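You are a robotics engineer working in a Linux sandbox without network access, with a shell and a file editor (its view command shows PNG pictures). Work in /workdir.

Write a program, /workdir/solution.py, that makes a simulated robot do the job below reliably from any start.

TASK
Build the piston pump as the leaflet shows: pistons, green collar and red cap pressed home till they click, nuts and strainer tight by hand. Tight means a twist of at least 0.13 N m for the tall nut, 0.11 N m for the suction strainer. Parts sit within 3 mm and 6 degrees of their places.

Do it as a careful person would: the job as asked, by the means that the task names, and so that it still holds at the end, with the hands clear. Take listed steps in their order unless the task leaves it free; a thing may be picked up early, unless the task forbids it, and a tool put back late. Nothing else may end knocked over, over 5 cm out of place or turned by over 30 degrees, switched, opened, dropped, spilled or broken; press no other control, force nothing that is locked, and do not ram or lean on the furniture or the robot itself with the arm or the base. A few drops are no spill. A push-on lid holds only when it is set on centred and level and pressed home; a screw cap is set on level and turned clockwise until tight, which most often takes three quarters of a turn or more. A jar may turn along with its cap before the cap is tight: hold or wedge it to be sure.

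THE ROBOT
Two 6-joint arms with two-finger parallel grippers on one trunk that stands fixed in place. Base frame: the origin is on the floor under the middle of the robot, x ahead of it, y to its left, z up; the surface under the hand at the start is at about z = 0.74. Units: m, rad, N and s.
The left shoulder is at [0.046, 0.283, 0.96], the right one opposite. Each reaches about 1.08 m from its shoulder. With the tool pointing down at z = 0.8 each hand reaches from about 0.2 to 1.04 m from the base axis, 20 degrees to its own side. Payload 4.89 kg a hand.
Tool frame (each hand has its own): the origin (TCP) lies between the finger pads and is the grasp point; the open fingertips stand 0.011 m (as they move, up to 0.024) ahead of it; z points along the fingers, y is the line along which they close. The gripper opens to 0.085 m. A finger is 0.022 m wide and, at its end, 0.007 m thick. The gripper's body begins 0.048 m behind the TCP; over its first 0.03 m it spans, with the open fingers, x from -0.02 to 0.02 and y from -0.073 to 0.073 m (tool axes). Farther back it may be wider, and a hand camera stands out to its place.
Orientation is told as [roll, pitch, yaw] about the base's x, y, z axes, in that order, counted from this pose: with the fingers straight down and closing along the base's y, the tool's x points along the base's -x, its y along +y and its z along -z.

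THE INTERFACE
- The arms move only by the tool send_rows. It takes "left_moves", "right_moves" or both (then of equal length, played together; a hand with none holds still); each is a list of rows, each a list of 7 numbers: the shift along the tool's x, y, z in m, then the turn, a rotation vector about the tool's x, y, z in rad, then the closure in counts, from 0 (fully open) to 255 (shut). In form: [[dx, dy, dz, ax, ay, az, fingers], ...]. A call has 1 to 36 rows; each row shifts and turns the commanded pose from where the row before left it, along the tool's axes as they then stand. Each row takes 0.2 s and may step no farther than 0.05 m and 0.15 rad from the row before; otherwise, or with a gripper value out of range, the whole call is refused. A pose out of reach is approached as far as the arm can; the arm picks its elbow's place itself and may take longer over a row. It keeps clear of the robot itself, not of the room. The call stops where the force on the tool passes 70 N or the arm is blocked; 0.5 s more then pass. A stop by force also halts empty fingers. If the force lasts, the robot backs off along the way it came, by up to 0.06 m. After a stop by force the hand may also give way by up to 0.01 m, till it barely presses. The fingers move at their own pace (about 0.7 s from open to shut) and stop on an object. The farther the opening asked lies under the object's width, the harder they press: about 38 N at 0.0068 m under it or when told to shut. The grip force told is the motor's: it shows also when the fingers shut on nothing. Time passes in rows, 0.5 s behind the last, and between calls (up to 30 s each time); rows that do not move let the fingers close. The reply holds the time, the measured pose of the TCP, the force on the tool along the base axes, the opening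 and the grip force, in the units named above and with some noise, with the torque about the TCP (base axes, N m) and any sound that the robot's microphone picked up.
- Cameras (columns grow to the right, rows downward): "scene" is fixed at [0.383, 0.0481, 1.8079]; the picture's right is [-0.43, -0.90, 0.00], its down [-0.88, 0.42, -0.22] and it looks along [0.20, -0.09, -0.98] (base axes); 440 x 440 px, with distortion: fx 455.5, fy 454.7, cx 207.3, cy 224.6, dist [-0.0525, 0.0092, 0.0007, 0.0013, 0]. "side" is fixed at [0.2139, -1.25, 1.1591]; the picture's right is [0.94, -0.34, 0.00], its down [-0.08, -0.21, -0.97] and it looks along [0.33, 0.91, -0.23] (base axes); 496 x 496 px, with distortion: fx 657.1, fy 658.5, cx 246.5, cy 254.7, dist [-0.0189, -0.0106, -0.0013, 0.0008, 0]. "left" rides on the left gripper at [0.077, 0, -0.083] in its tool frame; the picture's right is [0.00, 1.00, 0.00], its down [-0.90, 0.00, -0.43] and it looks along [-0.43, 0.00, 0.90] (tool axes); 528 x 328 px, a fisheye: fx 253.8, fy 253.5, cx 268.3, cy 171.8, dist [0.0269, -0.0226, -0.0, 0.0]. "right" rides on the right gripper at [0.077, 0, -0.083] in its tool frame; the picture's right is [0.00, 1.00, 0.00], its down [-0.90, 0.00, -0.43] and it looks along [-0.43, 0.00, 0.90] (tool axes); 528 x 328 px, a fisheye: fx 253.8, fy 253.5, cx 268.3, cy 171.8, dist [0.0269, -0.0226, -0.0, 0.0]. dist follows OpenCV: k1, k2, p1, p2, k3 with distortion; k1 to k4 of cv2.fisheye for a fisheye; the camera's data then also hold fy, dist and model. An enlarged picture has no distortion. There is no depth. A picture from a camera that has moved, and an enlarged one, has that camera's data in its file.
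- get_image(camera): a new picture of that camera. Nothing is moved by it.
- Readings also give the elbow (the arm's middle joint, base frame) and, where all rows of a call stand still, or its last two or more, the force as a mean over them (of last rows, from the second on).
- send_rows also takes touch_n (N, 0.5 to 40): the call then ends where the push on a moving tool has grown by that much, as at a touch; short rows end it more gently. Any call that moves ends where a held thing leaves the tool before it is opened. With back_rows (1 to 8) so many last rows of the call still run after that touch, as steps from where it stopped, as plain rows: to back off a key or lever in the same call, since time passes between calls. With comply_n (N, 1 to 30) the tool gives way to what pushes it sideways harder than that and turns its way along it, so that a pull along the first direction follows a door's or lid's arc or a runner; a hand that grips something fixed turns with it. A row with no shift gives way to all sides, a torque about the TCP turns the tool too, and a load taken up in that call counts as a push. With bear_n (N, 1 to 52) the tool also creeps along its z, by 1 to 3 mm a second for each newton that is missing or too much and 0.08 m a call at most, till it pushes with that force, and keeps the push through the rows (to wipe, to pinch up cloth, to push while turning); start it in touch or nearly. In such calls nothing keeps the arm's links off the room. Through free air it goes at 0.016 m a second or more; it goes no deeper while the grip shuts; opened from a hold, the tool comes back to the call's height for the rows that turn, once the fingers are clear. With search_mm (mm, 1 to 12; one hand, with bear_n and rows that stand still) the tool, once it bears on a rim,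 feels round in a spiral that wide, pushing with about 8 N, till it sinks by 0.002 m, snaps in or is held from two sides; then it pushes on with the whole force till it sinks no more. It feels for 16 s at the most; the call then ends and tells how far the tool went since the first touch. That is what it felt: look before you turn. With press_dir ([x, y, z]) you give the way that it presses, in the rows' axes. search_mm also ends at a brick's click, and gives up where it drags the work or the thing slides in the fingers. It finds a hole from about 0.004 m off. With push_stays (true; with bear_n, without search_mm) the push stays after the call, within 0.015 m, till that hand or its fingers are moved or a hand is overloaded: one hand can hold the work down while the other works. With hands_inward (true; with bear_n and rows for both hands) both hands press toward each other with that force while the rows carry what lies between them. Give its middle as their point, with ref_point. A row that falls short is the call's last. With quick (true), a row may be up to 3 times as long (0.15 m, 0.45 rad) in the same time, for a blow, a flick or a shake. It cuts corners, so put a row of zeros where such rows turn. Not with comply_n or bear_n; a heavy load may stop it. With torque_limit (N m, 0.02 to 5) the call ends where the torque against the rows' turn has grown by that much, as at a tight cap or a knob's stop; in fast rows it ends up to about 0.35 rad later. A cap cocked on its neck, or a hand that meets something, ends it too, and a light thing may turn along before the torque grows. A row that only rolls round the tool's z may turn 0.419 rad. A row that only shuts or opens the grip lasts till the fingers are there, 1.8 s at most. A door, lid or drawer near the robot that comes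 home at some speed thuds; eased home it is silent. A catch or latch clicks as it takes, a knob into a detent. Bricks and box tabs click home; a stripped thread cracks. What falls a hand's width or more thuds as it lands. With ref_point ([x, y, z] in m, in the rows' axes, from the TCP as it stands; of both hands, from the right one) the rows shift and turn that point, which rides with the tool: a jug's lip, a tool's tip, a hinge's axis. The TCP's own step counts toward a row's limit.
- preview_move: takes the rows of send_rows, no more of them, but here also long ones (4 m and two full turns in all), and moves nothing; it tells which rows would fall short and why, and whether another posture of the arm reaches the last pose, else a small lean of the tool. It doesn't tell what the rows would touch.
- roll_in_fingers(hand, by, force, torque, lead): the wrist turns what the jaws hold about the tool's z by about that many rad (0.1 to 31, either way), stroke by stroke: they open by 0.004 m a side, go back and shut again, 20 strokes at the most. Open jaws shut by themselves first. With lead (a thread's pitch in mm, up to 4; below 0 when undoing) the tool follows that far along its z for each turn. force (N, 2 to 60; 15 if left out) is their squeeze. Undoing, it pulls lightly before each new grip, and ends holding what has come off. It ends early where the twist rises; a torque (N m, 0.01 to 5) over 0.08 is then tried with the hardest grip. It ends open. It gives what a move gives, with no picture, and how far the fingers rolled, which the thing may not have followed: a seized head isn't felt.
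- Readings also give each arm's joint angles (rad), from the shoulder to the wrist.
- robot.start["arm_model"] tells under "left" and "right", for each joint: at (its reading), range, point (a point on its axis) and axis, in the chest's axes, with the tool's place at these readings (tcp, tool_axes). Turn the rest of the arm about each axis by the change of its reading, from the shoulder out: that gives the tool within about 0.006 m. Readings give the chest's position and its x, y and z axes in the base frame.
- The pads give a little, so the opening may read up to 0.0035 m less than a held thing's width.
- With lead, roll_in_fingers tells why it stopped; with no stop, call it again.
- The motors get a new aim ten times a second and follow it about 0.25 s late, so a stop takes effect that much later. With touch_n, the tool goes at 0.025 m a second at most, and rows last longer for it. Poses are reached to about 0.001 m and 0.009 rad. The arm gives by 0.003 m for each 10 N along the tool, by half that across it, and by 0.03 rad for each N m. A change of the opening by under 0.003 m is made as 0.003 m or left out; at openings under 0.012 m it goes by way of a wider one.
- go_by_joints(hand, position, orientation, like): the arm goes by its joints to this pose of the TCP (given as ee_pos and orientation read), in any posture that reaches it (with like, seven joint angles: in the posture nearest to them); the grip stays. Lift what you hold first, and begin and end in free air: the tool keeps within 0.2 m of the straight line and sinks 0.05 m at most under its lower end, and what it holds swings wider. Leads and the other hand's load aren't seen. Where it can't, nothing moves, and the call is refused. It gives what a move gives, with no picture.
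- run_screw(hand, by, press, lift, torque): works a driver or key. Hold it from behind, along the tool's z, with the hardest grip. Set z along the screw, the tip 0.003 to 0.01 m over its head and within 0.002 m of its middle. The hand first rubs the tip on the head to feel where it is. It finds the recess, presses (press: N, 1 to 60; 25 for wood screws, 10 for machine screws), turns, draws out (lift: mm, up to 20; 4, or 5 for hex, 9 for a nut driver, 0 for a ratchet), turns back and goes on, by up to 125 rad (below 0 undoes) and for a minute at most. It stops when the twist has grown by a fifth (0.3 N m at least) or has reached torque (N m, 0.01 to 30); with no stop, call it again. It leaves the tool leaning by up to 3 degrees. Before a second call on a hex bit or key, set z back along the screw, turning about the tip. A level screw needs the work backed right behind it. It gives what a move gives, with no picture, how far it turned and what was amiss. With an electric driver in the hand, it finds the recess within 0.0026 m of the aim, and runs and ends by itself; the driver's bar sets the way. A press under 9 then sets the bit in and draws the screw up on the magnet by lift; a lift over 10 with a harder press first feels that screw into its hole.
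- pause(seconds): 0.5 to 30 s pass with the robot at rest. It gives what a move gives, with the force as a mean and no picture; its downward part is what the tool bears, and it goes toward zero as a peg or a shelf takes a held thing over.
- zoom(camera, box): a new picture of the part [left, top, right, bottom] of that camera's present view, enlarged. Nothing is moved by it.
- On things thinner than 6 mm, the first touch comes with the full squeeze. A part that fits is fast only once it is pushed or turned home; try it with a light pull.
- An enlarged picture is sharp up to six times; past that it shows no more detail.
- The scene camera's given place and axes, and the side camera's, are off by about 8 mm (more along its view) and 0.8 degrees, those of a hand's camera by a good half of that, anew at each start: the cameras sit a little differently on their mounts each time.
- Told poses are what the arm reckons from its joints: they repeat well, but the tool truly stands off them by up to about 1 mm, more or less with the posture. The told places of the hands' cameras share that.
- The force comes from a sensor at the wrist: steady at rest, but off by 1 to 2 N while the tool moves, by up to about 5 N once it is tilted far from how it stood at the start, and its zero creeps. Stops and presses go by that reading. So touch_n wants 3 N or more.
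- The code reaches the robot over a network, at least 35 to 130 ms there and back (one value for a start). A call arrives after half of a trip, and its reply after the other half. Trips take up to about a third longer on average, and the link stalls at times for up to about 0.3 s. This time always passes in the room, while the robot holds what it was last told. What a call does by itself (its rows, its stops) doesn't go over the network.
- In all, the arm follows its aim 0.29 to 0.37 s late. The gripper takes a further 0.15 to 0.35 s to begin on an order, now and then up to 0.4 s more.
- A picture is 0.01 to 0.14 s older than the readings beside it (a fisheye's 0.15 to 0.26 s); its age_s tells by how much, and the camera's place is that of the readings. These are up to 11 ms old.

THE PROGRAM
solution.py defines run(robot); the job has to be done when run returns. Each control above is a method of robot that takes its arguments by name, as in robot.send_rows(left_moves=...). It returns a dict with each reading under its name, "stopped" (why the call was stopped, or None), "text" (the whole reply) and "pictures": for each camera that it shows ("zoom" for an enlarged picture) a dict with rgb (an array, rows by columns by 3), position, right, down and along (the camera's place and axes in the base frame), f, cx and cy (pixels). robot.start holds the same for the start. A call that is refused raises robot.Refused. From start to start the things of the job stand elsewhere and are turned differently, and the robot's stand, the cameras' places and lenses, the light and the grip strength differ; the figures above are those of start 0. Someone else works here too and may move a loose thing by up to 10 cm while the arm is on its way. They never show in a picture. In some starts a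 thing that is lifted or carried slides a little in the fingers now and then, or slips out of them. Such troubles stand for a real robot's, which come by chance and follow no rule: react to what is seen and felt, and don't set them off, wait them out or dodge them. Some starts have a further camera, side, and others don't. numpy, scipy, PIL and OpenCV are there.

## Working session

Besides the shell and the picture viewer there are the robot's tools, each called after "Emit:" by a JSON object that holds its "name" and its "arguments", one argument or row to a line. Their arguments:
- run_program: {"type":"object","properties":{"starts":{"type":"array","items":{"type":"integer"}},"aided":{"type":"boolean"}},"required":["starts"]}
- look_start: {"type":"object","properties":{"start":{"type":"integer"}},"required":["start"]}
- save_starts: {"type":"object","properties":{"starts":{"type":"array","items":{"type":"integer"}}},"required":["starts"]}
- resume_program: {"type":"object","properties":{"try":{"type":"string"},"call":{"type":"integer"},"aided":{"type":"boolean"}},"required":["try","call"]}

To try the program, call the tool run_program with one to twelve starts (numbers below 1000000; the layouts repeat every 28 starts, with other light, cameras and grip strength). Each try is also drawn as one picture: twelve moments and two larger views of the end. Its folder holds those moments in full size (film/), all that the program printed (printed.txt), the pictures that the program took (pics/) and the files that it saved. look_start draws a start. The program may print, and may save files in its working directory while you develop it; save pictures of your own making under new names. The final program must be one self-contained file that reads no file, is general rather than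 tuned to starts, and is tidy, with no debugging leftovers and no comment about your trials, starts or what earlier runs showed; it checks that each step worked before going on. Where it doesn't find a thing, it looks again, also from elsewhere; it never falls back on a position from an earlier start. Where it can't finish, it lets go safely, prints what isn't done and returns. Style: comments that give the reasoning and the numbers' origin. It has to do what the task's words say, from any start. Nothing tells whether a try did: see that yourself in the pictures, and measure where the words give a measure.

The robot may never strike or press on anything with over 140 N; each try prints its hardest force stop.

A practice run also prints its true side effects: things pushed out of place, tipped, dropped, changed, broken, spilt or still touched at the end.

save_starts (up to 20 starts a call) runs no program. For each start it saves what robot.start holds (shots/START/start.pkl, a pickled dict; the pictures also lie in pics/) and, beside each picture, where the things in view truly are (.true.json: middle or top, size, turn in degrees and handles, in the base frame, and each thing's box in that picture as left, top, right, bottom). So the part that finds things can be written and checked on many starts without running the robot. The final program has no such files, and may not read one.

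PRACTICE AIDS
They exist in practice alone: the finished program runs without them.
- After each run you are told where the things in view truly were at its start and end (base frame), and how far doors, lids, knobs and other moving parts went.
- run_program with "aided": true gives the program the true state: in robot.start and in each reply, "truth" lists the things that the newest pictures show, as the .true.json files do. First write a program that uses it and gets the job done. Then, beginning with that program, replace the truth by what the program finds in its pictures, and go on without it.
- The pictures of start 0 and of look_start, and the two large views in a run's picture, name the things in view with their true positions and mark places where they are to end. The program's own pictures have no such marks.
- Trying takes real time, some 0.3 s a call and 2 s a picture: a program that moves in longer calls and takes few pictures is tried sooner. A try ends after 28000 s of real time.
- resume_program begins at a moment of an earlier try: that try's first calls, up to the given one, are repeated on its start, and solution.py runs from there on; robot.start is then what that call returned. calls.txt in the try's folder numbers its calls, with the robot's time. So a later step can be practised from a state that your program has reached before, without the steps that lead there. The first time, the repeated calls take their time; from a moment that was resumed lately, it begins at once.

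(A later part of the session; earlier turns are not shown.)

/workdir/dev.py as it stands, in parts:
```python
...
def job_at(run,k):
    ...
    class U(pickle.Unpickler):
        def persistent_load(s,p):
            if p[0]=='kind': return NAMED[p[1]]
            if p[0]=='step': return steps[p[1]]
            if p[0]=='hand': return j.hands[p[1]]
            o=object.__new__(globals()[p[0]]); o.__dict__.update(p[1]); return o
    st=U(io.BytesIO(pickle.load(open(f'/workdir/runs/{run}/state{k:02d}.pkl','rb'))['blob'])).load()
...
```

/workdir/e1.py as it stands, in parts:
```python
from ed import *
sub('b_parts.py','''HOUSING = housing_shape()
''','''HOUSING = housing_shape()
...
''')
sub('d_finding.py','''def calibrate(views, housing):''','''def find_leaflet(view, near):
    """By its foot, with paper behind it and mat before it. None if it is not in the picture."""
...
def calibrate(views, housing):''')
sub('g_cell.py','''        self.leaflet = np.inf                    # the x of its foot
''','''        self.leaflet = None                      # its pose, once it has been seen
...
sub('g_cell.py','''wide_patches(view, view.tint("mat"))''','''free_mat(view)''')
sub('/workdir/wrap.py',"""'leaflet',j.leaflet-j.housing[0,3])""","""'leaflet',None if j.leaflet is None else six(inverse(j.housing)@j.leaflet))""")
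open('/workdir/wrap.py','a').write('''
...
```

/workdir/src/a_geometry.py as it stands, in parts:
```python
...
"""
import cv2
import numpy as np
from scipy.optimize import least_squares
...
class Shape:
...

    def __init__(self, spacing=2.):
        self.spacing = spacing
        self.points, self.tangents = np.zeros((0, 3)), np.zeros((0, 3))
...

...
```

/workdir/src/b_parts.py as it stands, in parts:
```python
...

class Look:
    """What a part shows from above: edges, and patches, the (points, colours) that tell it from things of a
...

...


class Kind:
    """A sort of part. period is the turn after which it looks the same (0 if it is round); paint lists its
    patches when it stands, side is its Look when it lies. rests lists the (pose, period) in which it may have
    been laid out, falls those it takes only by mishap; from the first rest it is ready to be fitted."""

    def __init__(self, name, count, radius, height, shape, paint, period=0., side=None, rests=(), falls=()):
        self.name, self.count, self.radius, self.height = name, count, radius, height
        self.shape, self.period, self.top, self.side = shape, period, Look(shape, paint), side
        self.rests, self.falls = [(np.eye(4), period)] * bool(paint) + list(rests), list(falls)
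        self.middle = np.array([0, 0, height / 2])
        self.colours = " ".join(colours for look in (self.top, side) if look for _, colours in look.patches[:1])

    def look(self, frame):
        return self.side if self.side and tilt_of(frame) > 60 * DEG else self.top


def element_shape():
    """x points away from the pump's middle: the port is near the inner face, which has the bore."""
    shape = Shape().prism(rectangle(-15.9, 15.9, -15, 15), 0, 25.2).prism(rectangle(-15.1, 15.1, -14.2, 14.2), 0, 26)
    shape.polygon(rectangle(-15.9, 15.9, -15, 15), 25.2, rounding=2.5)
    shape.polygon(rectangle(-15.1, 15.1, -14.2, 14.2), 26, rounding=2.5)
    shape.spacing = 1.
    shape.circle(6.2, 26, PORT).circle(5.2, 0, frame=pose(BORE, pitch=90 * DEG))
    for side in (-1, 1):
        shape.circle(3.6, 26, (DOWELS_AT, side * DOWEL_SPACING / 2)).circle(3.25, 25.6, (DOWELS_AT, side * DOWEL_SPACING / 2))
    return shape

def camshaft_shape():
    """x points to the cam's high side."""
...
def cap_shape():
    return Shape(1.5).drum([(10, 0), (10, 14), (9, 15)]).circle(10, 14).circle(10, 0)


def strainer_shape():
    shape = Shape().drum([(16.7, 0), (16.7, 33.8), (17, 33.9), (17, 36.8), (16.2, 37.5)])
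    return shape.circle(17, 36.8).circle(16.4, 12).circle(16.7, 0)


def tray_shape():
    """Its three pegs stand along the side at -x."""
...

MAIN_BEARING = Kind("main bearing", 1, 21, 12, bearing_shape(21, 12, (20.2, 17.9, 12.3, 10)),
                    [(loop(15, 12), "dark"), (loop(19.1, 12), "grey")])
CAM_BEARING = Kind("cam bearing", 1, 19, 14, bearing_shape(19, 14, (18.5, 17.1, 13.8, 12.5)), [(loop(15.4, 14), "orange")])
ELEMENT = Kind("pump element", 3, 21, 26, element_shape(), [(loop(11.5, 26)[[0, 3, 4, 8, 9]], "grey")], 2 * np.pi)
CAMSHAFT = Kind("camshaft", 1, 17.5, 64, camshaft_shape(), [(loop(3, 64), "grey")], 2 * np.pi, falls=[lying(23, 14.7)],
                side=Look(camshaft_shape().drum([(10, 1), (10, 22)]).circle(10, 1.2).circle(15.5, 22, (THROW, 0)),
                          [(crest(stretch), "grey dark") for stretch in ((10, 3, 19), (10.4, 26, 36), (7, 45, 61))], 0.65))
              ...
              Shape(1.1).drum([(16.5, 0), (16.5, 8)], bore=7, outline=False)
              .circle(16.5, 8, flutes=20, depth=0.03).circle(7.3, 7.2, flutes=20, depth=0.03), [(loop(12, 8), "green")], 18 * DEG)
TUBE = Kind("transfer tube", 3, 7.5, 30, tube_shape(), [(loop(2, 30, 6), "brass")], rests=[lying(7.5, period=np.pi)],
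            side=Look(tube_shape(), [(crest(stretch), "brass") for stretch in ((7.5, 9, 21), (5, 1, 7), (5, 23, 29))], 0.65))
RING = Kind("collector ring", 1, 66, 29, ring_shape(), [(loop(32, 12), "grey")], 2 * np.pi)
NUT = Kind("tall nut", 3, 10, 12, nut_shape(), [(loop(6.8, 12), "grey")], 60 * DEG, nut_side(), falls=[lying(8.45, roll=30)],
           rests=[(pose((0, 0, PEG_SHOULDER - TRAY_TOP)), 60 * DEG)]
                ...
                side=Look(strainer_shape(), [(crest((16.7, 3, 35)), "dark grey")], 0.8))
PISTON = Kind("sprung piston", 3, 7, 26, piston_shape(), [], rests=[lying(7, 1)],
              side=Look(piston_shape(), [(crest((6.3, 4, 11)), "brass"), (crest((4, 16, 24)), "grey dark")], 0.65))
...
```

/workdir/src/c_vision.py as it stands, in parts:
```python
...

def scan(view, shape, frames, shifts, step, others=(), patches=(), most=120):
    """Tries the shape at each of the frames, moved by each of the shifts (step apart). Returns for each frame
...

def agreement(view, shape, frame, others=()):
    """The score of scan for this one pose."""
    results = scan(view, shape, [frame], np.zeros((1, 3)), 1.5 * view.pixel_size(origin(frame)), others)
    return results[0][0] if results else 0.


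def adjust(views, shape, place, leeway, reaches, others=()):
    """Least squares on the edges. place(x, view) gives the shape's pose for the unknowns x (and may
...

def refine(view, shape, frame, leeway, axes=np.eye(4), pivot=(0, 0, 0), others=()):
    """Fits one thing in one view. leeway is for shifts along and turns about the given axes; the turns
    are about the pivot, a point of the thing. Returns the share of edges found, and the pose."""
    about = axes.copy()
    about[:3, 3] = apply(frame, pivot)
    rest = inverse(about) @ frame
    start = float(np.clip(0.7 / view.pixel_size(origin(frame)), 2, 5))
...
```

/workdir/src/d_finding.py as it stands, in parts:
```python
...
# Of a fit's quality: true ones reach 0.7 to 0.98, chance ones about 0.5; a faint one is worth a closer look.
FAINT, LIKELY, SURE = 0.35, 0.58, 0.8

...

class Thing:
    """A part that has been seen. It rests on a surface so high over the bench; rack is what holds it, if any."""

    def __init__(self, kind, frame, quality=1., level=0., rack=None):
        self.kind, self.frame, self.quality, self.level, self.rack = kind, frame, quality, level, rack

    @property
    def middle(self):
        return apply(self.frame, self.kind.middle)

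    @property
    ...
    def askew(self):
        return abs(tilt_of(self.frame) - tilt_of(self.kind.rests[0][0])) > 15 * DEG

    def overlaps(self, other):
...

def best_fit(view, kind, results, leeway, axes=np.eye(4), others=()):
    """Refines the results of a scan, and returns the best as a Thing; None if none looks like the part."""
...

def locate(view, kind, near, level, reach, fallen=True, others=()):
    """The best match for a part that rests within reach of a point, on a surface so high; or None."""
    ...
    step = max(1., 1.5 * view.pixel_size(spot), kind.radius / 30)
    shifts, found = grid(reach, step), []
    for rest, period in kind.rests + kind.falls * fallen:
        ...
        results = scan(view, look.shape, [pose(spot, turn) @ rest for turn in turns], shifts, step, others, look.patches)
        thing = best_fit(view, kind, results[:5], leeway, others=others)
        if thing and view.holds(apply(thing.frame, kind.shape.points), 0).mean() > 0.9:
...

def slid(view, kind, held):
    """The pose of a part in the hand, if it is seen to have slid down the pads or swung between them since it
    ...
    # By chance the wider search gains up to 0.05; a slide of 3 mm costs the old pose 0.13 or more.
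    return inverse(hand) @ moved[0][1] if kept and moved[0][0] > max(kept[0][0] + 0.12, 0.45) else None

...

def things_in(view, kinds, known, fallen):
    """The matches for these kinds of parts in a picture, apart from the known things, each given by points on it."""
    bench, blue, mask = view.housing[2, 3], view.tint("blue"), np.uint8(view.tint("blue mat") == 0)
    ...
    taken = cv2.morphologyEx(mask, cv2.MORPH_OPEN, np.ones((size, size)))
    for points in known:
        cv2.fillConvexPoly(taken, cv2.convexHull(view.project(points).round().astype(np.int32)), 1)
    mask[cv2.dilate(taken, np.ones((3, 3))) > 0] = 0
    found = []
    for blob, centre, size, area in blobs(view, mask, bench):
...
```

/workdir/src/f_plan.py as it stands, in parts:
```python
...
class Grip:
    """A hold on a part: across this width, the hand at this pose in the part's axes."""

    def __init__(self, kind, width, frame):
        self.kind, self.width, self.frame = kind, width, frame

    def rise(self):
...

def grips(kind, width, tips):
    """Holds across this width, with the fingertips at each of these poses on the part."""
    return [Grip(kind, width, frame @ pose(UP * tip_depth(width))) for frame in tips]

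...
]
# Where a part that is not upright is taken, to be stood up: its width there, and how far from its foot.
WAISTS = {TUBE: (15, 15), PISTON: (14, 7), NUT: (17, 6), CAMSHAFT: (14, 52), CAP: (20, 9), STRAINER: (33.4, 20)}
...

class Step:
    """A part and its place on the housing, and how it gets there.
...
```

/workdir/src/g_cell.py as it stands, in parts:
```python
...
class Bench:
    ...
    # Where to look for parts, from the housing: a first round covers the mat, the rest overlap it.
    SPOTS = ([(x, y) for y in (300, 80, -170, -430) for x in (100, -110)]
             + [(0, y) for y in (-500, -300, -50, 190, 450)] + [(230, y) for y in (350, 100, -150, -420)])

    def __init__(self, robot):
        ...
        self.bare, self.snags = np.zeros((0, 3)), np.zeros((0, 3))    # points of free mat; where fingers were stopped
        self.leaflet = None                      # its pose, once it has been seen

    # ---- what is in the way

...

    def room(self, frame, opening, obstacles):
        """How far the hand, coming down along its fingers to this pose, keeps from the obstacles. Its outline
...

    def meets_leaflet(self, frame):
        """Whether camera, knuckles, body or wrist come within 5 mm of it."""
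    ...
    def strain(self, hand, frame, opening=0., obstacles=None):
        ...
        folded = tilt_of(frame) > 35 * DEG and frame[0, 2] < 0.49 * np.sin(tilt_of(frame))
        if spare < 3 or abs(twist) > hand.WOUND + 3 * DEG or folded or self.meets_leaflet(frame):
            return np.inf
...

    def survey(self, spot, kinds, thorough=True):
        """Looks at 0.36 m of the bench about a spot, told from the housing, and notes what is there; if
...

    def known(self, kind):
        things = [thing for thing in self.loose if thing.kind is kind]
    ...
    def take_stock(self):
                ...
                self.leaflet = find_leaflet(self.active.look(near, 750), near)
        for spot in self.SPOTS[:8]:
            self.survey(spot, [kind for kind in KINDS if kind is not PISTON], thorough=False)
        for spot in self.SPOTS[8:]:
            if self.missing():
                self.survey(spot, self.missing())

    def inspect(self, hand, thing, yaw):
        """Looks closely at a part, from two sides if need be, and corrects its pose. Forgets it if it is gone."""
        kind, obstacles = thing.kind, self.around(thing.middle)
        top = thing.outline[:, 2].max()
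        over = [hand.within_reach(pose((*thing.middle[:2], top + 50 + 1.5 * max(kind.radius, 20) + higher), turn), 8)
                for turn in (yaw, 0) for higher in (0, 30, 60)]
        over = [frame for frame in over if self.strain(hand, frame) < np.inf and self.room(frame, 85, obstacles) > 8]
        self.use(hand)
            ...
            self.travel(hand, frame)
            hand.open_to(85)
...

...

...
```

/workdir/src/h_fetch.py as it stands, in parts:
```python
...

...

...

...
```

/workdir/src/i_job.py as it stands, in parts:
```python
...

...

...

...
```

View /workdir/v/a.png

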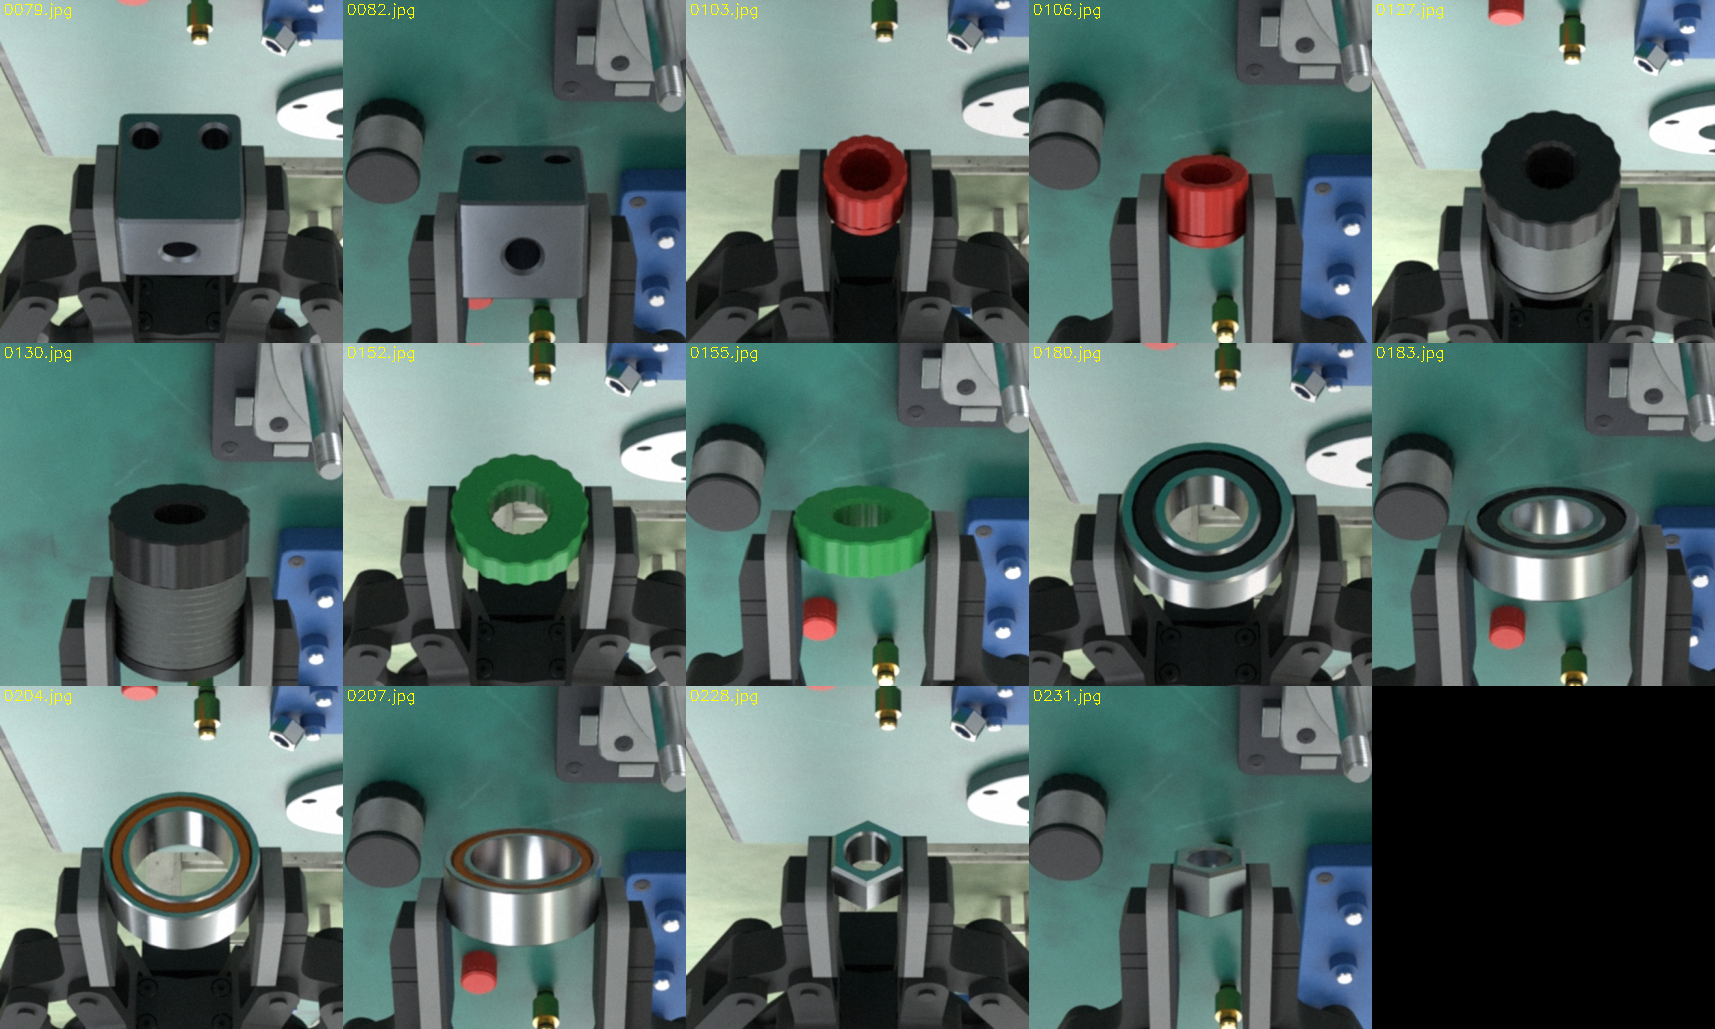

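```bash
cd /workdir && cp -r src bak/src_e && cat > e2.py <<'E'
from ed import *
# ---------------- parts
between('b_parts.py','class Kind:','def element_shape','''class Kind:
    """A sort of part. period is the turn after which it looks the same (0 if it is round), reversible whether
    its ends are alike; paint lists its patches when it stands, side is its Look when it does not. rests lists
    the (pose, period) in which it may have been laid out, falls those it takes only by mishap; from the first
    rest it is ready to be fitted."""

    def __init__(self, name, count, radius, height, shape, paint, period=0., reversible=False, side=None, rests=(), falls=()):
        self.name, self.count, self.radius, self.height = name, count, radius, height
        self.shape, self.period, self.reversible = shape, period, reversible
        self.top = Look(shape, paint)
        self.side = side or self.top
        self.rests, self.falls = [(np.eye(4), period)] * bool(paint) + list(rests), list(falls)
        self.middle = np.array([0, 0, height / 2])
        self.colours = " ".join(colours for _, colours in self.top.patches[:1] + self.side.patches[:1])

    def look(self, frame):
        return self.side if tilt_of(frame) > 60 * DEG else self.top

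    def quarter_turns(self, frame):
        """How many it takes from this attitude to the first rest."""
        tilt = min(tilt_of(frame), np.pi - tilt_of(frame)) if self.reversible else tilt_of(frame)
        return abs(tilt - tilt_of(self.rests[0][0])) / (90 * DEG)


''')
sub('b_parts.py','''def camshaft_shape():''','''def element_side():
    shape = element_shape()
    for side in (-1, 1):
        shape.circle(3.6, 0, (DOWELS_AT, side * DOWEL_SPACING / 2))
    shape.spacing = 2.
    shape.polygon(rectangle(-15.9, 15.9, -15, 15), 0.8, rounding=2.5).polygon(rectangle(-15.1, 15.1, -14.2, 14.2), 0, rounding=2.5)
    for x, y in rectangle(-15.65, 15.65, -14.75, 14.75):
        shape.line((x, y, 1), (x, y, 25))
    return Look(shape, [(loop(8, 13), "grey dark")], 0.8)


def camshaft_shape():''')
sub('b_parts.py','''class Look:''','''def upside_down(height, period=0.):
    return pose((0, 0, height), pitch=np.pi), period


class Look:''')
sub('b_parts.py','''    return Shape(1.5).drum([(10, 0), (10, 14), (9, 15)]).circle(10, 14).circle(10, 0)
''','''    shape = Shape(1.5).drum([(10, 0), (10, 14), (9, 15)]).circle(10, 14).circle(10, 0)
    shape.spacing = 0.8                          # the hole alone tells that it is upside down
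    return shape.circle(6.2, 0)
''')
sub('b_parts.py','''    return shape.circle(17, 36.8).circle(16.4, 12).circle(16.7, 0)
''','''    shape.circle(17, 36.8).circle(16.4, 12).circle(16.7, 0)
    shape.spacing = 0.8
    return shape.circle(6.5, 0)
''')
between('b_parts.py','MAIN_BEARING = ','CAMSHAFT = ','''MAIN_BEARING = Kind("main bearing", 1, 21, 12, bearing_shape(21, 12, (20.2, 17.9, 12.3, 10)),
                    [(loop(15, 12), "dark"), (loop(19.1, 12), "grey")], reversible=True)
CAM_BEARING = Kind("cam bearing", 1, 19, 14, bearing_shape(19, 14, (18.5, 17.1, 13.8, 12.5)), [(loop(15.4, 14), "orange")], reversible=True)
ELEMENT = Kind("pump element", 3, 21, 26, element_shape(), [(loop(11.5, 26)[[0, 3, 4, 8, 9]], "grey")], 2 * np.pi, side=element_side(),
               falls=[upside_down(26, 2 * np.pi), *[lying(15 if roll % 180 else 15.9, roll=roll) for roll in range(0, 360, 90)]])
''')
sub('b_parts.py','''[(loop(12, 8), "green")], 18 * DEG)''','''[(loop(12, 8), "green")], 18 * DEG, True)''')
sub('b_parts.py','''[(loop(2, 30, 6), "brass")], rests=''','''[(loop(2, 30, 6), "brass")], reversible=True, rests=''')
sub('b_parts.py','''60 * DEG, nut_side(), falls''','''60 * DEG, True, nut_side(), falls''')
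between('b_parts.py','CAP = ','PISTON = ','''CAP = Kind("red cap", 1, 10, 15, cap_shape(), [(loop(5, 15), "red")], falls=[lying(10), upside_down(15)],
           side=Look(cap_shape(), [(loop(4, 7.5), "red")]))
STRAINER = Kind("suction strainer", 1, 17, 37.5, strainer_shape(), [(loop(10, 37.5), "dark")], falls=[lying(16.7), upside_down(37.5)],
                side=Look(strainer_shape(), [(loop(10, 19), "dark grey")], 0.8))
''')
# ---------------- vision
between('c_vision.py','def scan(','def agreement','''def edge_scores(view, shape, frame, shifts, step, others=(), most=120):
    """How well the picture shows the shape at a frame, moved by each of the shifts (step apart): 1 if it shows
    every edge. Also returns how many of the shape's points can be seen."""
    points, tangents = shape.seen(frame, view, others)
    if len(points) < 12:
        return np.zeros(len(shifts)), 0
    some = np.linspace(0, len(points) - 1, min(most, len(points))).astype(int)
    placed = apply(frame, points[some])
    _, n = view.project_edges(placed, tangents[some] @ frame[:3, :3].T)
    wanted = np.c_[n[:, 0] ** 2 - n[:, 1] ** 2, 2 * n[:, 0] * n[:, 1]].astype(np.float32).ravel()
    return view.sample(view.field(step / view.pixel_size(origin(frame))), placed, shifts) @ wanted / len(some), len(points)


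def scan(view, shape, frames, shifts, step, others=(), patches=(), most=120):
    """For each frame the (score, pose) of the best shift, best first; the patches' colours count too."""
    results = []
    for frame in frames:
        scores, _ = edge_scores(view, shape, frame, shifts, step, others, most)
        if patches:
            scores *= np.minimum(view.painted(frame, patches, shifts) / 0.7, 1)
        results.append((float(scores.max()), shifted(frame, shifts[scores.argmax()])))
    return sorted(results, key=lambda result: -result[0])


''')
between('c_vision.py','def agreement','def adjust','''def agreement(view, shape, frame, others=()):
    """The score and the count of points for this one pose."""
    scores, count = edge_scores(view, shape, frame, np.zeros((1, 3)), 1.5 * view.pixel_size(origin(frame)), others)
    return float(scores[0]), count


''')
# ---------------- finding
between('d_finding.py','class Thing:','    @property\n    def middle','''class Thing:
    """A part that has been seen. It rests on a surface so high over the bench, or is a stray (level None) that
    lies on other things; rack is what holds it, if any."""

    def __init__(self, kind, frame, quality=1., level=0., rack=None):
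        if kind.reversible and tilt_of(frame) > 110 * DEG:
            frame = frame @ upside_down(kind.height)[0]
        self.kind, self.frame, self.quality, self.level, self.rack = kind, frame, quality, level, rack

''')
sub('d_finding.py','''        return abs(tilt_of(self.frame) - tilt_of(self.kind.rests[0][0])) > 15 * DEG
''','''        return self.kind.quarter_turns(self.frame) > 0.15
''')
between('d_finding.py','def best_fit','def locate','''def judge(views, kind, frame, share, others=()):
    """The weight of a fit among its rivals, and the Thing. Of two fits with the same outline, the one that also
    accounts for a hole weighs more."""
    look = kind.look(frame)
    scores, counts = np.array([agreement(view, look.shape, frame, others) for view in views]).T
    found = (share + scores @ counts / max(counts.sum(), 1)) / 2
    return (found - FAINT * look.clarity) * np.sqrt(counts.sum()), Thing(kind, frame, found / look.clarity)


def weightiest(fits):
    return max(fits, key=lambda fit: fit[0], default=(0, None))[1]


def fits_of(view, kind, results, leeway, others=()):
    """Refines the results of a scan, and judges those that look like the part."""
    fits = []
    for score, frame in results:
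        look = kind.look(frame)
        if score > 0.25 * look.clarity:
            share, frame = refine(view, look.shape, frame, leeway, pivot=kind.middle, others=others)
            if view.painted(frame, look.patches) >= 0.5 and view.holds(apply(frame, kind.shape.points), 0).mean() > 0.9:
                fits.append(judge([view], kind, frame, share, others))
    return fits


''')
between('d_finding.py','        thing = best_fit(view, kind, results[:5]','def slid','''        fits += fits_of(view, kind, results[:5], leeway, others)
    thing = weightiest(fits)
    return thing and Thing(kind, thing.frame, thing.quality, level)


def attitudes(kind):
    """All the ways in which a part may be turned about its middle, so close that its edges move by 6 mm at most."""
    step = min(6 / np.linalg.norm(kind.shape.points - kind.middle, axis=1).max(), 18 * DEG)
    steepest = 30 if kind is RING else 105 if kind.reversible else 181
    spins = np.arange(0, kind.period, 90 * DEG if kind is CAMSHAFT else step) if kind.period else [0]
    return [pose(yaw=turn, pitch=tilt) @ pose(yaw=spin) @ pose(-kind.middle) for tilt in np.arange(0, steepest * DEG, step)
            for turn in np.linspace(0, 2 * np.pi, int(2 * np.pi * np.sin(tilt) / step) + 1, endpoint=False) for spin in spins]


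def stray(views, kind, low, high, others):
    """The best match in several views for a part in any attitude whose middle is near the line from low to high."""
    def best_shifts(frames, shifts, step, others=()):
        results = []
        for frame in frames:
            shape = kind.look(frame).shape
            scores, counts = zip(*[edge_scores(view, shape, frame, shifts, step, others, 70) for view in views])
            weights = (np.array(counts) @ np.array(scores) / max(sum(counts), 1) - 0.15) * np.sqrt(sum(counts))
            results.append((weights.max(), shifted(frame, shifts[weights.argmax()])))
        return [frame for _, frame in sorted(results, key=lambda result: -result[0])]
    line = np.linspace(low, high, int(length(high - low) / 3)) - (low + high) / 2
    shifts = (line[:, None] + grid(7 + kind.radius / 4, 2)).reshape(-1, 3)
    rough = best_shifts([shifted(frame, (low + high) / 2) for frame in attitudes(kind)], shifts, 2)
    close = np.vstack([grid(2, 1) + UP * z for z in span(3, 1.5)])
    fits = []
    for frame in best_shifts(rough[:200], close, 1.2, others)[:25]:
        about = frame @ pose(kind.middle)

        def place(x, _=None):
            return about @ nudge(x) @ pose(-kind.middle)
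        leeway = [2, 2, 2, 0.2, 0.2, 0.2 * (kind.period > 0)]
        x, share = adjust(views, kind.look(frame).shape, place, leeway, (7, 6, 5, 4, 3, 2, 2), others)
        buried = np.mean(sum(shape.contains(apply(inverse(where) @ place(x), 0.7 * kind.shape.points + 0.3 * kind.middle))
                             for shape, where in others) > 0)
        if buried < 0.15:
            fits.append(judge(views, kind, place(x), share, others))
    thing = weightiest(fits)
    return thing and Thing(kind, thing.frame, thing.quality, None)


''')
sub('d_finding.py','shifts, found = grid(reach, step), []','shifts, fits = grid(reach, step), []')
sub('d_finding.py','''    return inverse(hand) @ moved[0][1] if kept and moved[0][0]''','''    return inverse(hand) @ moved[0][1] if moved[0][0]''')
sub('d_finding.py','''    for points in known:
        cv2.fillConvexPoly(taken, cv2.convexHull(view.project(points).round().astype(np.int32)), 1)
    mask[cv2.dilate(taken, np.ones((3, 3))) > 0] = 0
''','''    mask[cv2.dilate(taken | covered(view, known), np.ones((3, 3))) > 0] = 0
''')
sub('d_finding.py','''def things_in(''','''def covered(view, things):
    """The mask of these things, each given by points on it."""
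    mask = np.zeros(view.rgb.shape[:2], np.uint8)
    for points in things:
        cv2.fillConvexPoly(mask, cv2.convexHull(view.project(points).round().astype(np.int32)), 1)
    return mask


def arrivals(view, before, kind, known):
    """The pixels where a picture shows something of this part's size that an earlier one from the same place
    did not, apart from the known things; the largest first."""
    pixels = np.dstack(np.indices(view.rgb.shape[:2])[::-1]).astype(float)
    pixels = before.project(view.on_level(pixels, view.housing[2, 3] + DECK / 2)).astype(np.float32)
    old, box = cv2.remap(before.smooth, pixels, None, cv2.INTER_LINEAR, borderMode=cv2.BORDER_REPLICATE), np.ones((3, 3))
    # An edge may have moved by a pixel; grain and soft shadows stay under 15 grey levels.
    new = np.maximum(view.smooth - cv2.dilate(old, box), cv2.erode(old, box) - view.smooth).max(axis=2) > 15
    new &= (view.tint("blue mat") == 0) & (cv2.dilate(covered(view, known), np.ones((5, 5))) == 0)
    patches = blobs(view, cv2.morphologyEx(np.uint8(new), cv2.MORPH_CLOSE, np.ones((7, 7))), view.housing[2, 3])
    return [centre for _, centre, _, area in sorted(patches, key=lambda patch: -patch[3]) if area > 0.6 * kind.radius ** 2]


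def things_in(''')
sub('d_finding.py','apart from the known things, each given by points on it.','apart from the known things.')
# ---------------- plan
between('f_plan.py','''# Where a part that is not upright''','class Step','''# Where a part is taken if it cannot go straight to its place: its width there, and how far from its foot.
WAISTS = {MAIN_BEARING: (42, 6), ELEMENT: (30, 13), PISTON: (14, 7), CAMSHAFT: (14, 52), CAM_BEARING: (38, 7), COLLAR: (33, 4),
          TUBE: (15, 15), NUT: (17.5, 6), CAP: (20, 8), STRAINER: (33.4, 20)}
LEANS = np.array([0, -28, 25]) * DEG             # from leaning back so far, the hand can lean over by a quarter turn


def ready_grips(thing):
    return [grip for grip in GRIPS if grip.kind is thing.kind and not thing.askew]


def any_grips(thing, solid):
    """All the ways to hold a part as it lies, if only to put it down elsewhere: round its waist or by its ends,
    the hand upright or leaning, with the pads' middle or their edges. solid tells which points are taken."""
    kind, holds = thing.kind, []
    if kind is RING:
        return [grip for grip in GRIPS if grip.kind is RING]
    width, along = WAISTS[kind]
    pinches = [(width, frame) for frame in all_round(along, {ELEMENT: 4, NUT: 12}.get(kind, 24))]
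    pinches += [(kind.height, pose(kind.middle, roll=roll * DEG)) for roll in (90, -90) if kind is not CAMSHAFT]
    depths = np.arange(6, -0.1, -0.5)            # of the fingertips, past the middle of the hold
    for width, pinch in pinches:
        x, y, z = (thing.frame @ pinch)[:3, 1]
        level = pose(apply(thing.frame, origin(pinch)), np.arctan2(-x, y), roll=np.arcsin(z))
        corners = np.array([[(a, side * (width / 2 + b), -depth - 1.5) for a in (-11, 0, 11) for b in (1, 12) for side in (-1, 1)]
                            for depth in depths])
        for tips in [level @ pose(pitch=lean) @ pose((aside, 0, 0)) for lean in LEANS for aside in (0, -7, 7) if abs(z) < 0.6]:
            free = depths[~solid(apply(tips, corners)).any(axis=1)]
            holds += grips(kind, width, [inverse(thing.frame) @ tips @ pose(-UP * depth) for depth in free[:1]])
    return ready_grips(thing) + holds


''')
sub('f_plan.py','''

def grips(kind''','''
    def attitude(self):
        """The part's pose over the origin when the hand leans so as to set it down squarely, as near to its
        first rest as may be."""
        kind, held = self.kind, inverse(self.frame)
        x, _, z = held[:3, 2 if abs(held[1, 2]) < 0.7 else 0]
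        leans = np.arange(-4, 5) * 90 * DEG - np.arctan2(x, z)
        frames = [pose(pitch=lean) @ held for lean in sorted(leans, key=abs) if -36 * DEG < lean < 78 * DEG]
        frame = min(frames, key=lambda frame: round(kind.quarter_turns(frame)))
        high = kind.height / 2 if abs(frame[2, 2]) > 0.7 else kind.radius
        return shifted(frame, UP * high - apply(frame, kind.middle))


def grips(kind''')
# ---------------- cell
between('g_cell.py','    SPOTS = ','''
    def __init__''','''    SPOTS = ([(x, y) for y in (300, 80, -170, -430) for x in (100, -110)]
             + [(0, y) for y in (-500, -300, 0, 190, 450)] + [(230, y) for y in (350, 100, -150, -420)])
''')
sub('g_cell.py','''        self.leaflet = None                      # its pose, once it has been seen
''','''        self.leaflet = None                      # its pose, once it has been seen
        self.album = {}                          # for a spot, the hand that looked at it and what it saw
''')
sub('g_cell.py','''    def room(self''','''    def solids(self, housing, without=None):
        """The (shape, pose) of the pump's parts and of the loose ones."""
        return [(HOUSING, housing), *[(step.kind.shape, housing @ step.place) for step in self.fitted],
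                *[(thing.kind.shape, thing.frame) for thing in self.loose if thing is not without and thing.quality > LIKELY]]

    def room(self''')
between('g_cell.py','    def meets_leaflet','    def strain','''    def bumps(self, frame):
        """Whether camera, knuckles, body or wrist come within 5 mm of the bench or the leaflet."""
        corners = [(*corner, z) for box, z in ((rectangle(-103, 0, -20, 20), 77), (rectangle(-20, 20, -70, 70), 50)) for corner in box]
        points = apply(frame, [*corners, *loop(45, 80), *loop(50, 150), *loop(60, 220)])
        hits = points[:, 2] < self.housing[2, 3] + 5
        if self.leaflet is not None:
            x, y, z = apply(inverse(self.leaflet), points).T
            hits |= (x > z * CARD_LEAN - 6) & (np.abs(y) < CARD_HALF + 5) & (z < CARD_TOP + 5)
        return hits.any()

''')
sub('g_cell.py','self.meets_leaflet(frame)','self.bumps(frame)',2)
between('g_cell.py','    def survey(','    def known','''    def overlook(self, spot, hand=None):
        """A picture of 0.36 m of the bench about a spot, told from the housing; with the hand that took it."""
        point = origin(self.housing) + (*spot, 0)
        # The hand stays upright, 0.32 m over the bench, and never goes farther ahead than the housing's rim.
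        frame = pose(point + (min(-8, 60 - spot[0]), 0, 320))
        hand = hand or self.nearest_hand(frame)
        self.use(hand)
        self.travel(hand, hand.within_reach(frame))
        hand.open_to(85)
        return hand, hand.look(point, 360)

    def survey(self, spot, kinds, thorough=True):
        """Notes what rests on mat and tray about a spot; if thorough, also faint matches and parts that have
        fallen over."""
        hand, view = self.overlook(spot, self.album.get(spot, [None])[0])
        others = [thing.outline for thing in self.loose if thing.kind not in [*kinds, TRAY] and thing.quality > LIKELY]
        things = things_in(view, kinds, [apply(hand.housing, self.pump()), *others], thorough)
        self.loose = distinct(self.loose + [thing for thing in things if thing.quality > (FAINT if thorough else LIKELY)])
        self.bare = thinned(np.vstack([self.bare, free_mat(view)]), (30, 30, 20))
        return hand, view

''')
between('g_cell.py','''        for spot in self.SPOTS[:8]:''','''    def inspect''','''        for spot in self.SPOTS[:8]:
            self.album[spot] = self.survey(spot, [kind for kind in KINDS if kind is not PISTON], thorough=False)
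        for spot in self.SPOTS[8:]:
            if self.missing():
                self.survey(spot, self.missing())
        self.album[0, 0] = self.overlook((0, 0))

    def search(self, kind, near):
        """Looks for a part that is gone: near a point first, then farther and farther from it."""
        near = tuple((near - origin(self.housing))[:2])
        for spot in [near, *sorted(self.SPOTS, key=lambda spot: (spot not in self.album, length(np.subtract(spot, near))))]:
            if kind not in self.missing():
                return
            hand, view = self.survey(spot, self.missing())
            for thing in sorted(self.known(kind), key=lambda thing: -thing.quality):
                if thing.quality <= LIKELY and kind in self.missing():
                    self.inspect(self.nearest_hand(pose(thing.middle)), thing, 0)
            if spot in self.album:               # what has come to lie on something shows as a change
                fitted = [apply(hand.housing @ step.place, step.kind.shape.points) for step in self.fitted if spot != (0, 0)]
                known = fitted + [thing.outline for thing in self.loose if thing.kind.radius < 30 and thing.quality > LIKELY]
                for pixel in arrivals(view, self.album[spot][1], kind, known)[:3]:
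                    if kind in self.missing():
                        self.examine(hand, kind, view, pixel)

    def examine(self, hand, kind, view, pixel):
        """Looks from three sides at what a pixel showed, and notes the part if that is it."""
        bench = hand.housing[2, 3]
        over_pump = length((view.on_level(pixel, bench + DECK) - origin(hand.housing))[:2]) < 100
        low, high = (view.on_level(pixel, bench + z) for z in (3, (100 if over_pump else 45) + kind.height / 2))
        middle, views = (low + high) / 2, []
        self.use(hand)
        for yaw, slant in ((0, 25), (-80, 28), (80, 28), (0, 5), (-40, 40), (40, 40)):
            frame = hand.facing(middle, 210 + 2 * kind.radius, yaw * DEG, slant * DEG)
            if len(views) < 3 and self.strain(hand, frame, 85, self.around(middle)) < np.inf:
                self.travel(hand, frame)
                views.append(hand.look(middle, 80 + 2 * max(kind.radius, kind.height / 2)))
        thing = views and stray(views, kind, low, high, self.solids(hand.housing))
        if thing and thing.quality > STRAY:
            self.loose.append(Thing(kind, thing.frame, 1., None))

''')
sub('d_finding.py','FAINT, LIKELY, SURE = 0.35, 0.58, 0.8','FAINT, STRAY, LIKELY, SURE = 0.35, 0.45, 0.58, 0.8')
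between('g_cell.py','    def built(','    def oversee','')
sub('g_cell.py','others=self.built(hand))','others=self.solids(hand.housing)[1:])')
sub('g_cell.py','''        top = thing.outline[:, 2].max()
''','''        top = thing.outline[:, 2].max()
''')
# ---------------- fetch
between('h_fetch.py','    def rests_for','    def grasp','''    def relays(self, thing):
        """The ways to pick a part up in order to put it down again: (quarter turns then left, hand, grip), best first."""
        near = [(shape, inverse(where)) for shape, where in self.solids(self.housing, thing.rack or thing)
                if length(origin(where) - thing.middle) < 180]

        def solid(points):
            return sum(shape.contains(apply(into, points)) for shape, into in near) + (points[..., 2] < self.housing[2, 3]) > 0
        ways = [(round(thing.kind.quarter_turns(grip.attitude())), hand, grip) for _, hand, grip in self.picks(thing, any_grips(thing, solid))]
        return sorted(ways, key=lambda way: way[0])

    def rests_for(self, hand, grip, near, without=None):
        """Poses on the free mat in which the hand can put the part down, the nearest first."""
        room, attitude = cKDTree(self.obstacles(without)[:, :2]).query(self.bare[:, :2])[0], grip.attitude()
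        spots = self.bare[room > grip.kind.radius + 30, :2]
        for spot in sorted(spots, key=lambda spot: length(spot - near[:2])):
            rests = [pose((*spot, hand.housing[2, 3]), turn) @ attitude for turn in span(np.pi, 30 * DEG)[1:]]
            rest = min(rests, key=lambda rest: self.strain(hand, rest @ grip.frame))
            if self.strain(hand, rest @ grip.frame) < np.inf:
                if self.strain(hand, rest @ grip.frame, grip.width + 7, self.around(origin(rest), without)) < np.inf:
                    yield rest

    def plan(self, thing, step):
        """The hand and grip to pick a part with, and where to put it down first if it cannot go straight to its
        place: because it lies askew or on something, or is out of reach of the hand that gets to the pump."""
        way = thing.level is not None and self.direct(thing, step)
        if way:
            return *way[1:], None
        relays = self.relays(thing)
        for left in (0, 1, 2):
            for _, hand, grip in [way for way in relays if way[0] == left][:6]:
                for rest in islice(self.rests_for(hand, grip, thing.middle, thing), 12 if left else None):
                    moved = Thing(thing.kind, rest)
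                    if any(way[0] < left for way in self.relays(moved)) if left else self.direct(moved, step):
                        return hand, grip, rest
        return None, None, None

''')
sub('a_geometry.py','import cv2\n','from itertools import islice\n\nimport cv2\n')
sub('h_fetch.py','''                 + (hand is not self.active) + 3 * (grip not in GRIPS), hand, grip)''','''                 + (hand is not self.active) + grip.fault, hand, grip)''')
sub('f_plan.py','''    """A hold on a part: across this width, the hand at this pose in the part's axes."""

    def __init__(self, kind, width, frame):
        self.kind, self.width, self.frame = kind, width, frame
''','''    """A hold on a part: across this width, the hand at this pose in the part's axes. The less sure it is, the
    more fault counts against it, like so many mm less room."""

    def __init__(self, kind, width, frame, fault=0.):
        self.kind, self.width, self.frame, self.fault = kind, width, frame, fault
''')
between('f_plan.py','''        for tips in [level @''','''    return ready_grips(thing) + holds''','''        for lean, aside in product(LEANS, (0, -7, 7)) if abs(z) < 0.6 else ():
            tips = level @ pose(pitch=lean) @ pose((aside, 0, 0))
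            for depth in depths[~solid(apply(tips, corners)).any(axis=1)][:1]:
                frame = inverse(thing.frame) @ tips @ pose(UP * (tip_depth(width) - depth))
                holds.append(Grip(kind, width, frame, 1 + abs(aside) / 3 + 2 * abs(lean) + 4 * abs(z) + max(3 - depth, 0) / 2))
''')
sub('a_geometry.py','import islice','import islice, product')
sub('h_fetch.py','''        if tilt_of(pick) > 5 * DEG:
            self.travel(hand, before)
        hand.settle(before)
''','''        self.travel(hand, before)
        hand.settle(before)
''')
sub('h_fetch.py','''            if max(scan(view, look.shape, [thing.frame], grid(1.4, 0.7), 0.7), default=[1])[0] < 0.3 * look.clarity:
''','''            scores, count = edge_scores(view, look.shape, thing.frame, grid(1.4, 0.7), 0.7)
            if count and scores.max() < 0.3 * look.clarity:
''')
sub('h_fetch.py','''        if kind is not PISTON:                   # of a piston the fingers now hide too much
''','''        if kind is not PISTON and thing.level is not None:        # of these too much may now be hidden
''')
sub('h_fetch.py','''        hand.feel(shifted(goal, -UP * 5), step=3)''','''        hand.feel(shifted(goal, -UP * 10), step=3)''')
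open('/workdir/src/h_fetch.py','a').write('#END')
between('h_fetch.py','    def fetch','#END','''    def fetch(self, step):
        """Finds a part for this step and picks it up; returns the hand that holds it."""
        kind, seen = step.kind, None
        for _ in range(20):
            if not self.known(kind):
                self.search(kind, origin(self.active.pose))
            if not self.known(kind):
                break
            # A stray is taken first, for it may be in the way.
            thing = max(self.known(kind), key=lambda thing: (thing.level is None, thing.quality > LIKELY, -(self.direct(thing, step) or [99])[0]))
            hand, grip, rest = self.plan(thing, step)
            looker, target = hand or self.nearest_hand(pose(thing.middle)), thing.rack or thing
            if seen != (looker, target) and thing.level is not None:      # a hand goes by its own camera
                seen = looker, target
                if not self.inspect(looker, target, yaw_of(thing.frame @ grip.frame) if grip else 0):
                    self.search(kind, thing.middle)
            elif hand is None:
                raise Trouble(f"the fingers have no way to get at the {kind.name}")
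            else:
                self.use(hand)
                self.grasp(hand, thing, grip)
                if rest is None:
                    return hand
                self.put_down(hand, rest)
                seen = None
        raise Trouble(f"no {kind.name} was found")
''')
sub('h_fetch.py','#END','')
# ---------------- job
sub('i_job.py','self.rests_for(hand, hand.load, grip.kind.rests[0][0], origin(hand.pose))','self.rests_for(hand, hand.load, origin(hand.pose))')
sub('i_job.py','others = [(HOUSING, hand.housing), *self.built(hand)]','others = self.solids(hand.housing)')
sub('i_job.py','found = best_fit(view, kind, results[:2], [0.3, 0.3, 2, 0.02, 0.02, 0.05], others=others)','found = weightiest(fits_of(view, kind, results[:2], [0.3, 0.3, 2, 0.02, 0.02, 0.05], others))')
sub('i_job.py','''        hand, where = self.active, origin(self.active.pose) - origin(self.housing)
''','''        hand, where = self.active, origin(self.active.pose)
''')
sub('i_job.py','if length(where[:2]) < 90 and','if length((where - origin(self.housing))[:2]) < 90 and')
sub('i_job.py','        self.survey(where[:2], self.missing())\n','        self.search(step.kind, where)\n')
sub('i_job.py','''            if abs(proud) < 2 and (not''','''            if -4.5 < proud < 2 and (not''')
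sub('i_job.py','''            self.persist(lambda: self.oversee(self.active), self.clear_hand)
''','''            self.persist(self.review, self.clear_hand)
''')
sub('i_job.py','''    def build(self):''','''    def review(self):
        """Notes where the pump now stands and what it looks like."""
        self.oversee(self.active)
        self.album[0, 0] = self.overlook((0, 0), self.active)

    def build(self):''')
sub('c_vision.py','def refine(view, shape, frame, leeway, axes=np.eye(4), pivot=(0, 0, 0), others=()):','def refine(view, shape, frame, leeway, pivot=(0, 0, 0), others=()):')
sub('c_vision.py','''shifts along and turns about the given axes; the turns''','''shifts along and turns about the base's axes; the turns''')
sub('c_vision.py','''    about = axes.copy()
    about[:3, 3] = apply(frame, pivot)
''','''    about = pose(apply(frame, pivot))
''')
# ---------------- wrapper
between('/workdir/wrap.py','_best=best_fit','_STEPS=leaflet()','''def _draw(view,t,others=()):
    im=view.rgb.astype(np.uint8)[...,::-1].copy(); P,_=t.kind.look(t.frame).shape.seen(t.frame,view,others)
    for u in view.project(apply(t.frame,P)): cv2.circle(im,(int(u[0]*16),int(u[1]*16)),14,(0,0,255),-1,cv2.LINE_AA,4)
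    cv2.imwrite(f'fits/{view.n:04d}.jpg',im); pickle.dump((t.kind.name,t.frame),open(f'fits/{view.n:04d}.fit','wb'))
_loc=locate
def locate(view,kind,near,level,reach,fallen=True,others=()):
    t=_loc(view,kind,near,level,reach,fallen,others)
    if view.pixel_size(near)<.45:
        log(f'   fit@{view.n} {kind.name}',*((f'q {t.quality:.2f}','in housing',np.round(six(inverse(view.housing)@t.frame),1),'tilt',round(tilt_of(t.frame)/DEG)) if t else ('NONE',)))
        if t: _draw(view,t)
    return t
_stray=stray
def stray(views,kind,low,high,others):
    t0=time.time(); t=_stray(views,kind,low,high,others)
    pickle.dump(([v.n for v in views],kind.name,low,high,[(k.name,w) if k else (None,w) for s,w in others for k in [next((k for k in KINDS if k.shape is s),None)]]),open(f'fits/{views[0].n:04d}.stray','wb'))
    log(f'   STRAY@{[v.n for v in views]} {kind.name} {time.time()-t0:.0f}s',*((f'q {t.quality:.2f}','middle',np.round(t.middle-origin(views[0].housing),1),'tilt',round(tilt_of(t.frame)/DEG)) if t else ('NONE',)))
    if t:
        for v in views: _draw(v,t,others)
    return t
_arr=arrivals
def arrivals(view,before,kind,known):
    r=_arr(view,before,kind,known); log(f'   arrivals@{view.n} vs {before.n}',[np.round(p) for p in r]); return r
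''')
sub('/workdir/wrap.py',"score {agreement(view,kind.shape,H@r):.2f}","score {agreement(view,kind.shape,H@r)[0]:.2f}")
sub('/workdir/wrap.py',"        if isinstance(o,(Thing,Grip,Thread))","        if isinstance(o,View): return ('view',dict(rgb=o.rgb.astype(np.uint8),f=o.f,cx=o.centre[0],cy=o.centre[1],position=origin(o.told)/1e3,right=o.told[:3,0],down=o.told[:3,1],along=o.told[:3,2]),o.hand_pose,85.,inverse(o.told)@o.camera,o.white,o.housing,o.n)\n        if isinstance(o,(Thing,Grip,Thread))")
sub('/workdir/wrap.py',"        if p[0]=='step': return _STEPS[p[1]]\n","        if p[0]=='step': return _STEPS[p[1]]\n        if p[0]=='view': v=View(*p[1:7]); v.n=p[7]; return v\n")
sub('/workdir/dev.py',"            if p[0]=='step': return steps[p[1]]\n","            if p[0]=='step': return steps[p[1]]\n            if p[0]=='view': v=View(*p[1:7]); v.n=p[7]; return v\n")
E
python3 e2.py && python3 t17.py
```

```text
0 [633. -14.] l l l l l l l r r - r r r(r tube room 0) r r r r - - 2s
1 [ 633. -214.] r r r r r r r r r - r r r r r r r - - 2s
2 [ 583. -164.] r r r r r r r r r - r r r(r tube tilt 0 [ -67. -242.]->[-110. -240.] lean 0) r r r r(ll nut tilt 35 [ -15. -167.]->[  10. -240.] lean 10) - - 2s
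3 [ 533. -114.] r r r r r r r r r - r r r r r r r - - 2s
4 [583. -64.] r r r r r r r r r - r r r r r r r(ll nut tilt 34 [ -45. -263.]->[  10. -240.] lean 34) - - 3s
5 [ 583. -114.] r r r r r r r r r - r r r r r r r - - 2s
6 [ 733. -214.] r r r r r r r r r - r r r r r r r - - 2s
7 [ 683. -114.] r r r r r r l r r - r r r r r r r(ll nut room 1)(ll nut tilt 0 [ -39. -247.]->[  10. -240.] lean 0) - - 2s
8 [583. -64.] r r r r r r r r r - r r r r r r r - - 2s
9 [683. -64.] r r r l l l l l l - l r r r r r r - - 2s
10 [ 583. -214.] r r r r r r r r r - r r r(r tube tilt 0 [  39. -135.]->[ 130. -120.] lean 0) r r r r - - 3s
11 [533. -64.] r r r r r r r r r - r r r(r tube tilt 90 [-116.   70.]->[-140.  120.] lean 62) r r r r - - 3s
12 [ 633. -114.] r r r r r r r r r - r r r r r r r(ll nut tilt 36 [ -42. -178.]->[-110. -180.] lean 35) - - 3s
13 [533. -64.] r r r r r r r r r - r r r r r r r - - 3s
14 [533. -14.] r r r r r r l r r - r r r r r r r - - 2s
15 [ 633. -114.] r r r r r r r r r - r r r r r r r - - 2s
16 [683. -64.] r r r r r r l r r - r r r r r r r - - 2s
17 [ 533. -164.] r r r r r r r r r - r r r r r r r - - 2s
18 [683. -64.] r r r l l l l l l - l l r r r r r(ll nut tilt 34 [ -24. -202.]->[  10. -240.] lean 9) - - 2s
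19 [ 633. -164.] r r r r r r r r r - r r r r r r r(ll nut tilt 38 [ -45. -167.]->[-110. -180.] lean 38) - - 2s
20 [683. -14.] r r r r l l l l l - l l r r r r r - - 2s
21 [683. -14.] l l l l l l l r r - r r r r r r r - - 2s
22 [783.  36.] l l l l l l l r l - l l r r r(ll nut tilt 0 [  30. -190.]->[-110. -180.] lean 0) r r - - 3s
23 [ 733. -214.] r r r r r r r r r - r r r r r r r - - 2s
24 [583. -64.] r r r r r r r r l - l r r(r tube tilt 0 [ 107. -254.]->[ 130. -300.] lean 0) r r r r(ll nut tilt 34 [ -15. -170.]->[  10. -240.] lean 9) - - 2s
25 [483. -64.] r r r r r r r r r - r r r r r r r(ll nut tilt 33 [ -27. -232.]->[  10. -240.] lean 8) - - 3s
26 [ 633. -114.] r r r r r r r r r - r r r r r r r - - 2s
27 [ 683. -214.] r r r r r r r r r - r r r r r r r - - 2s
```

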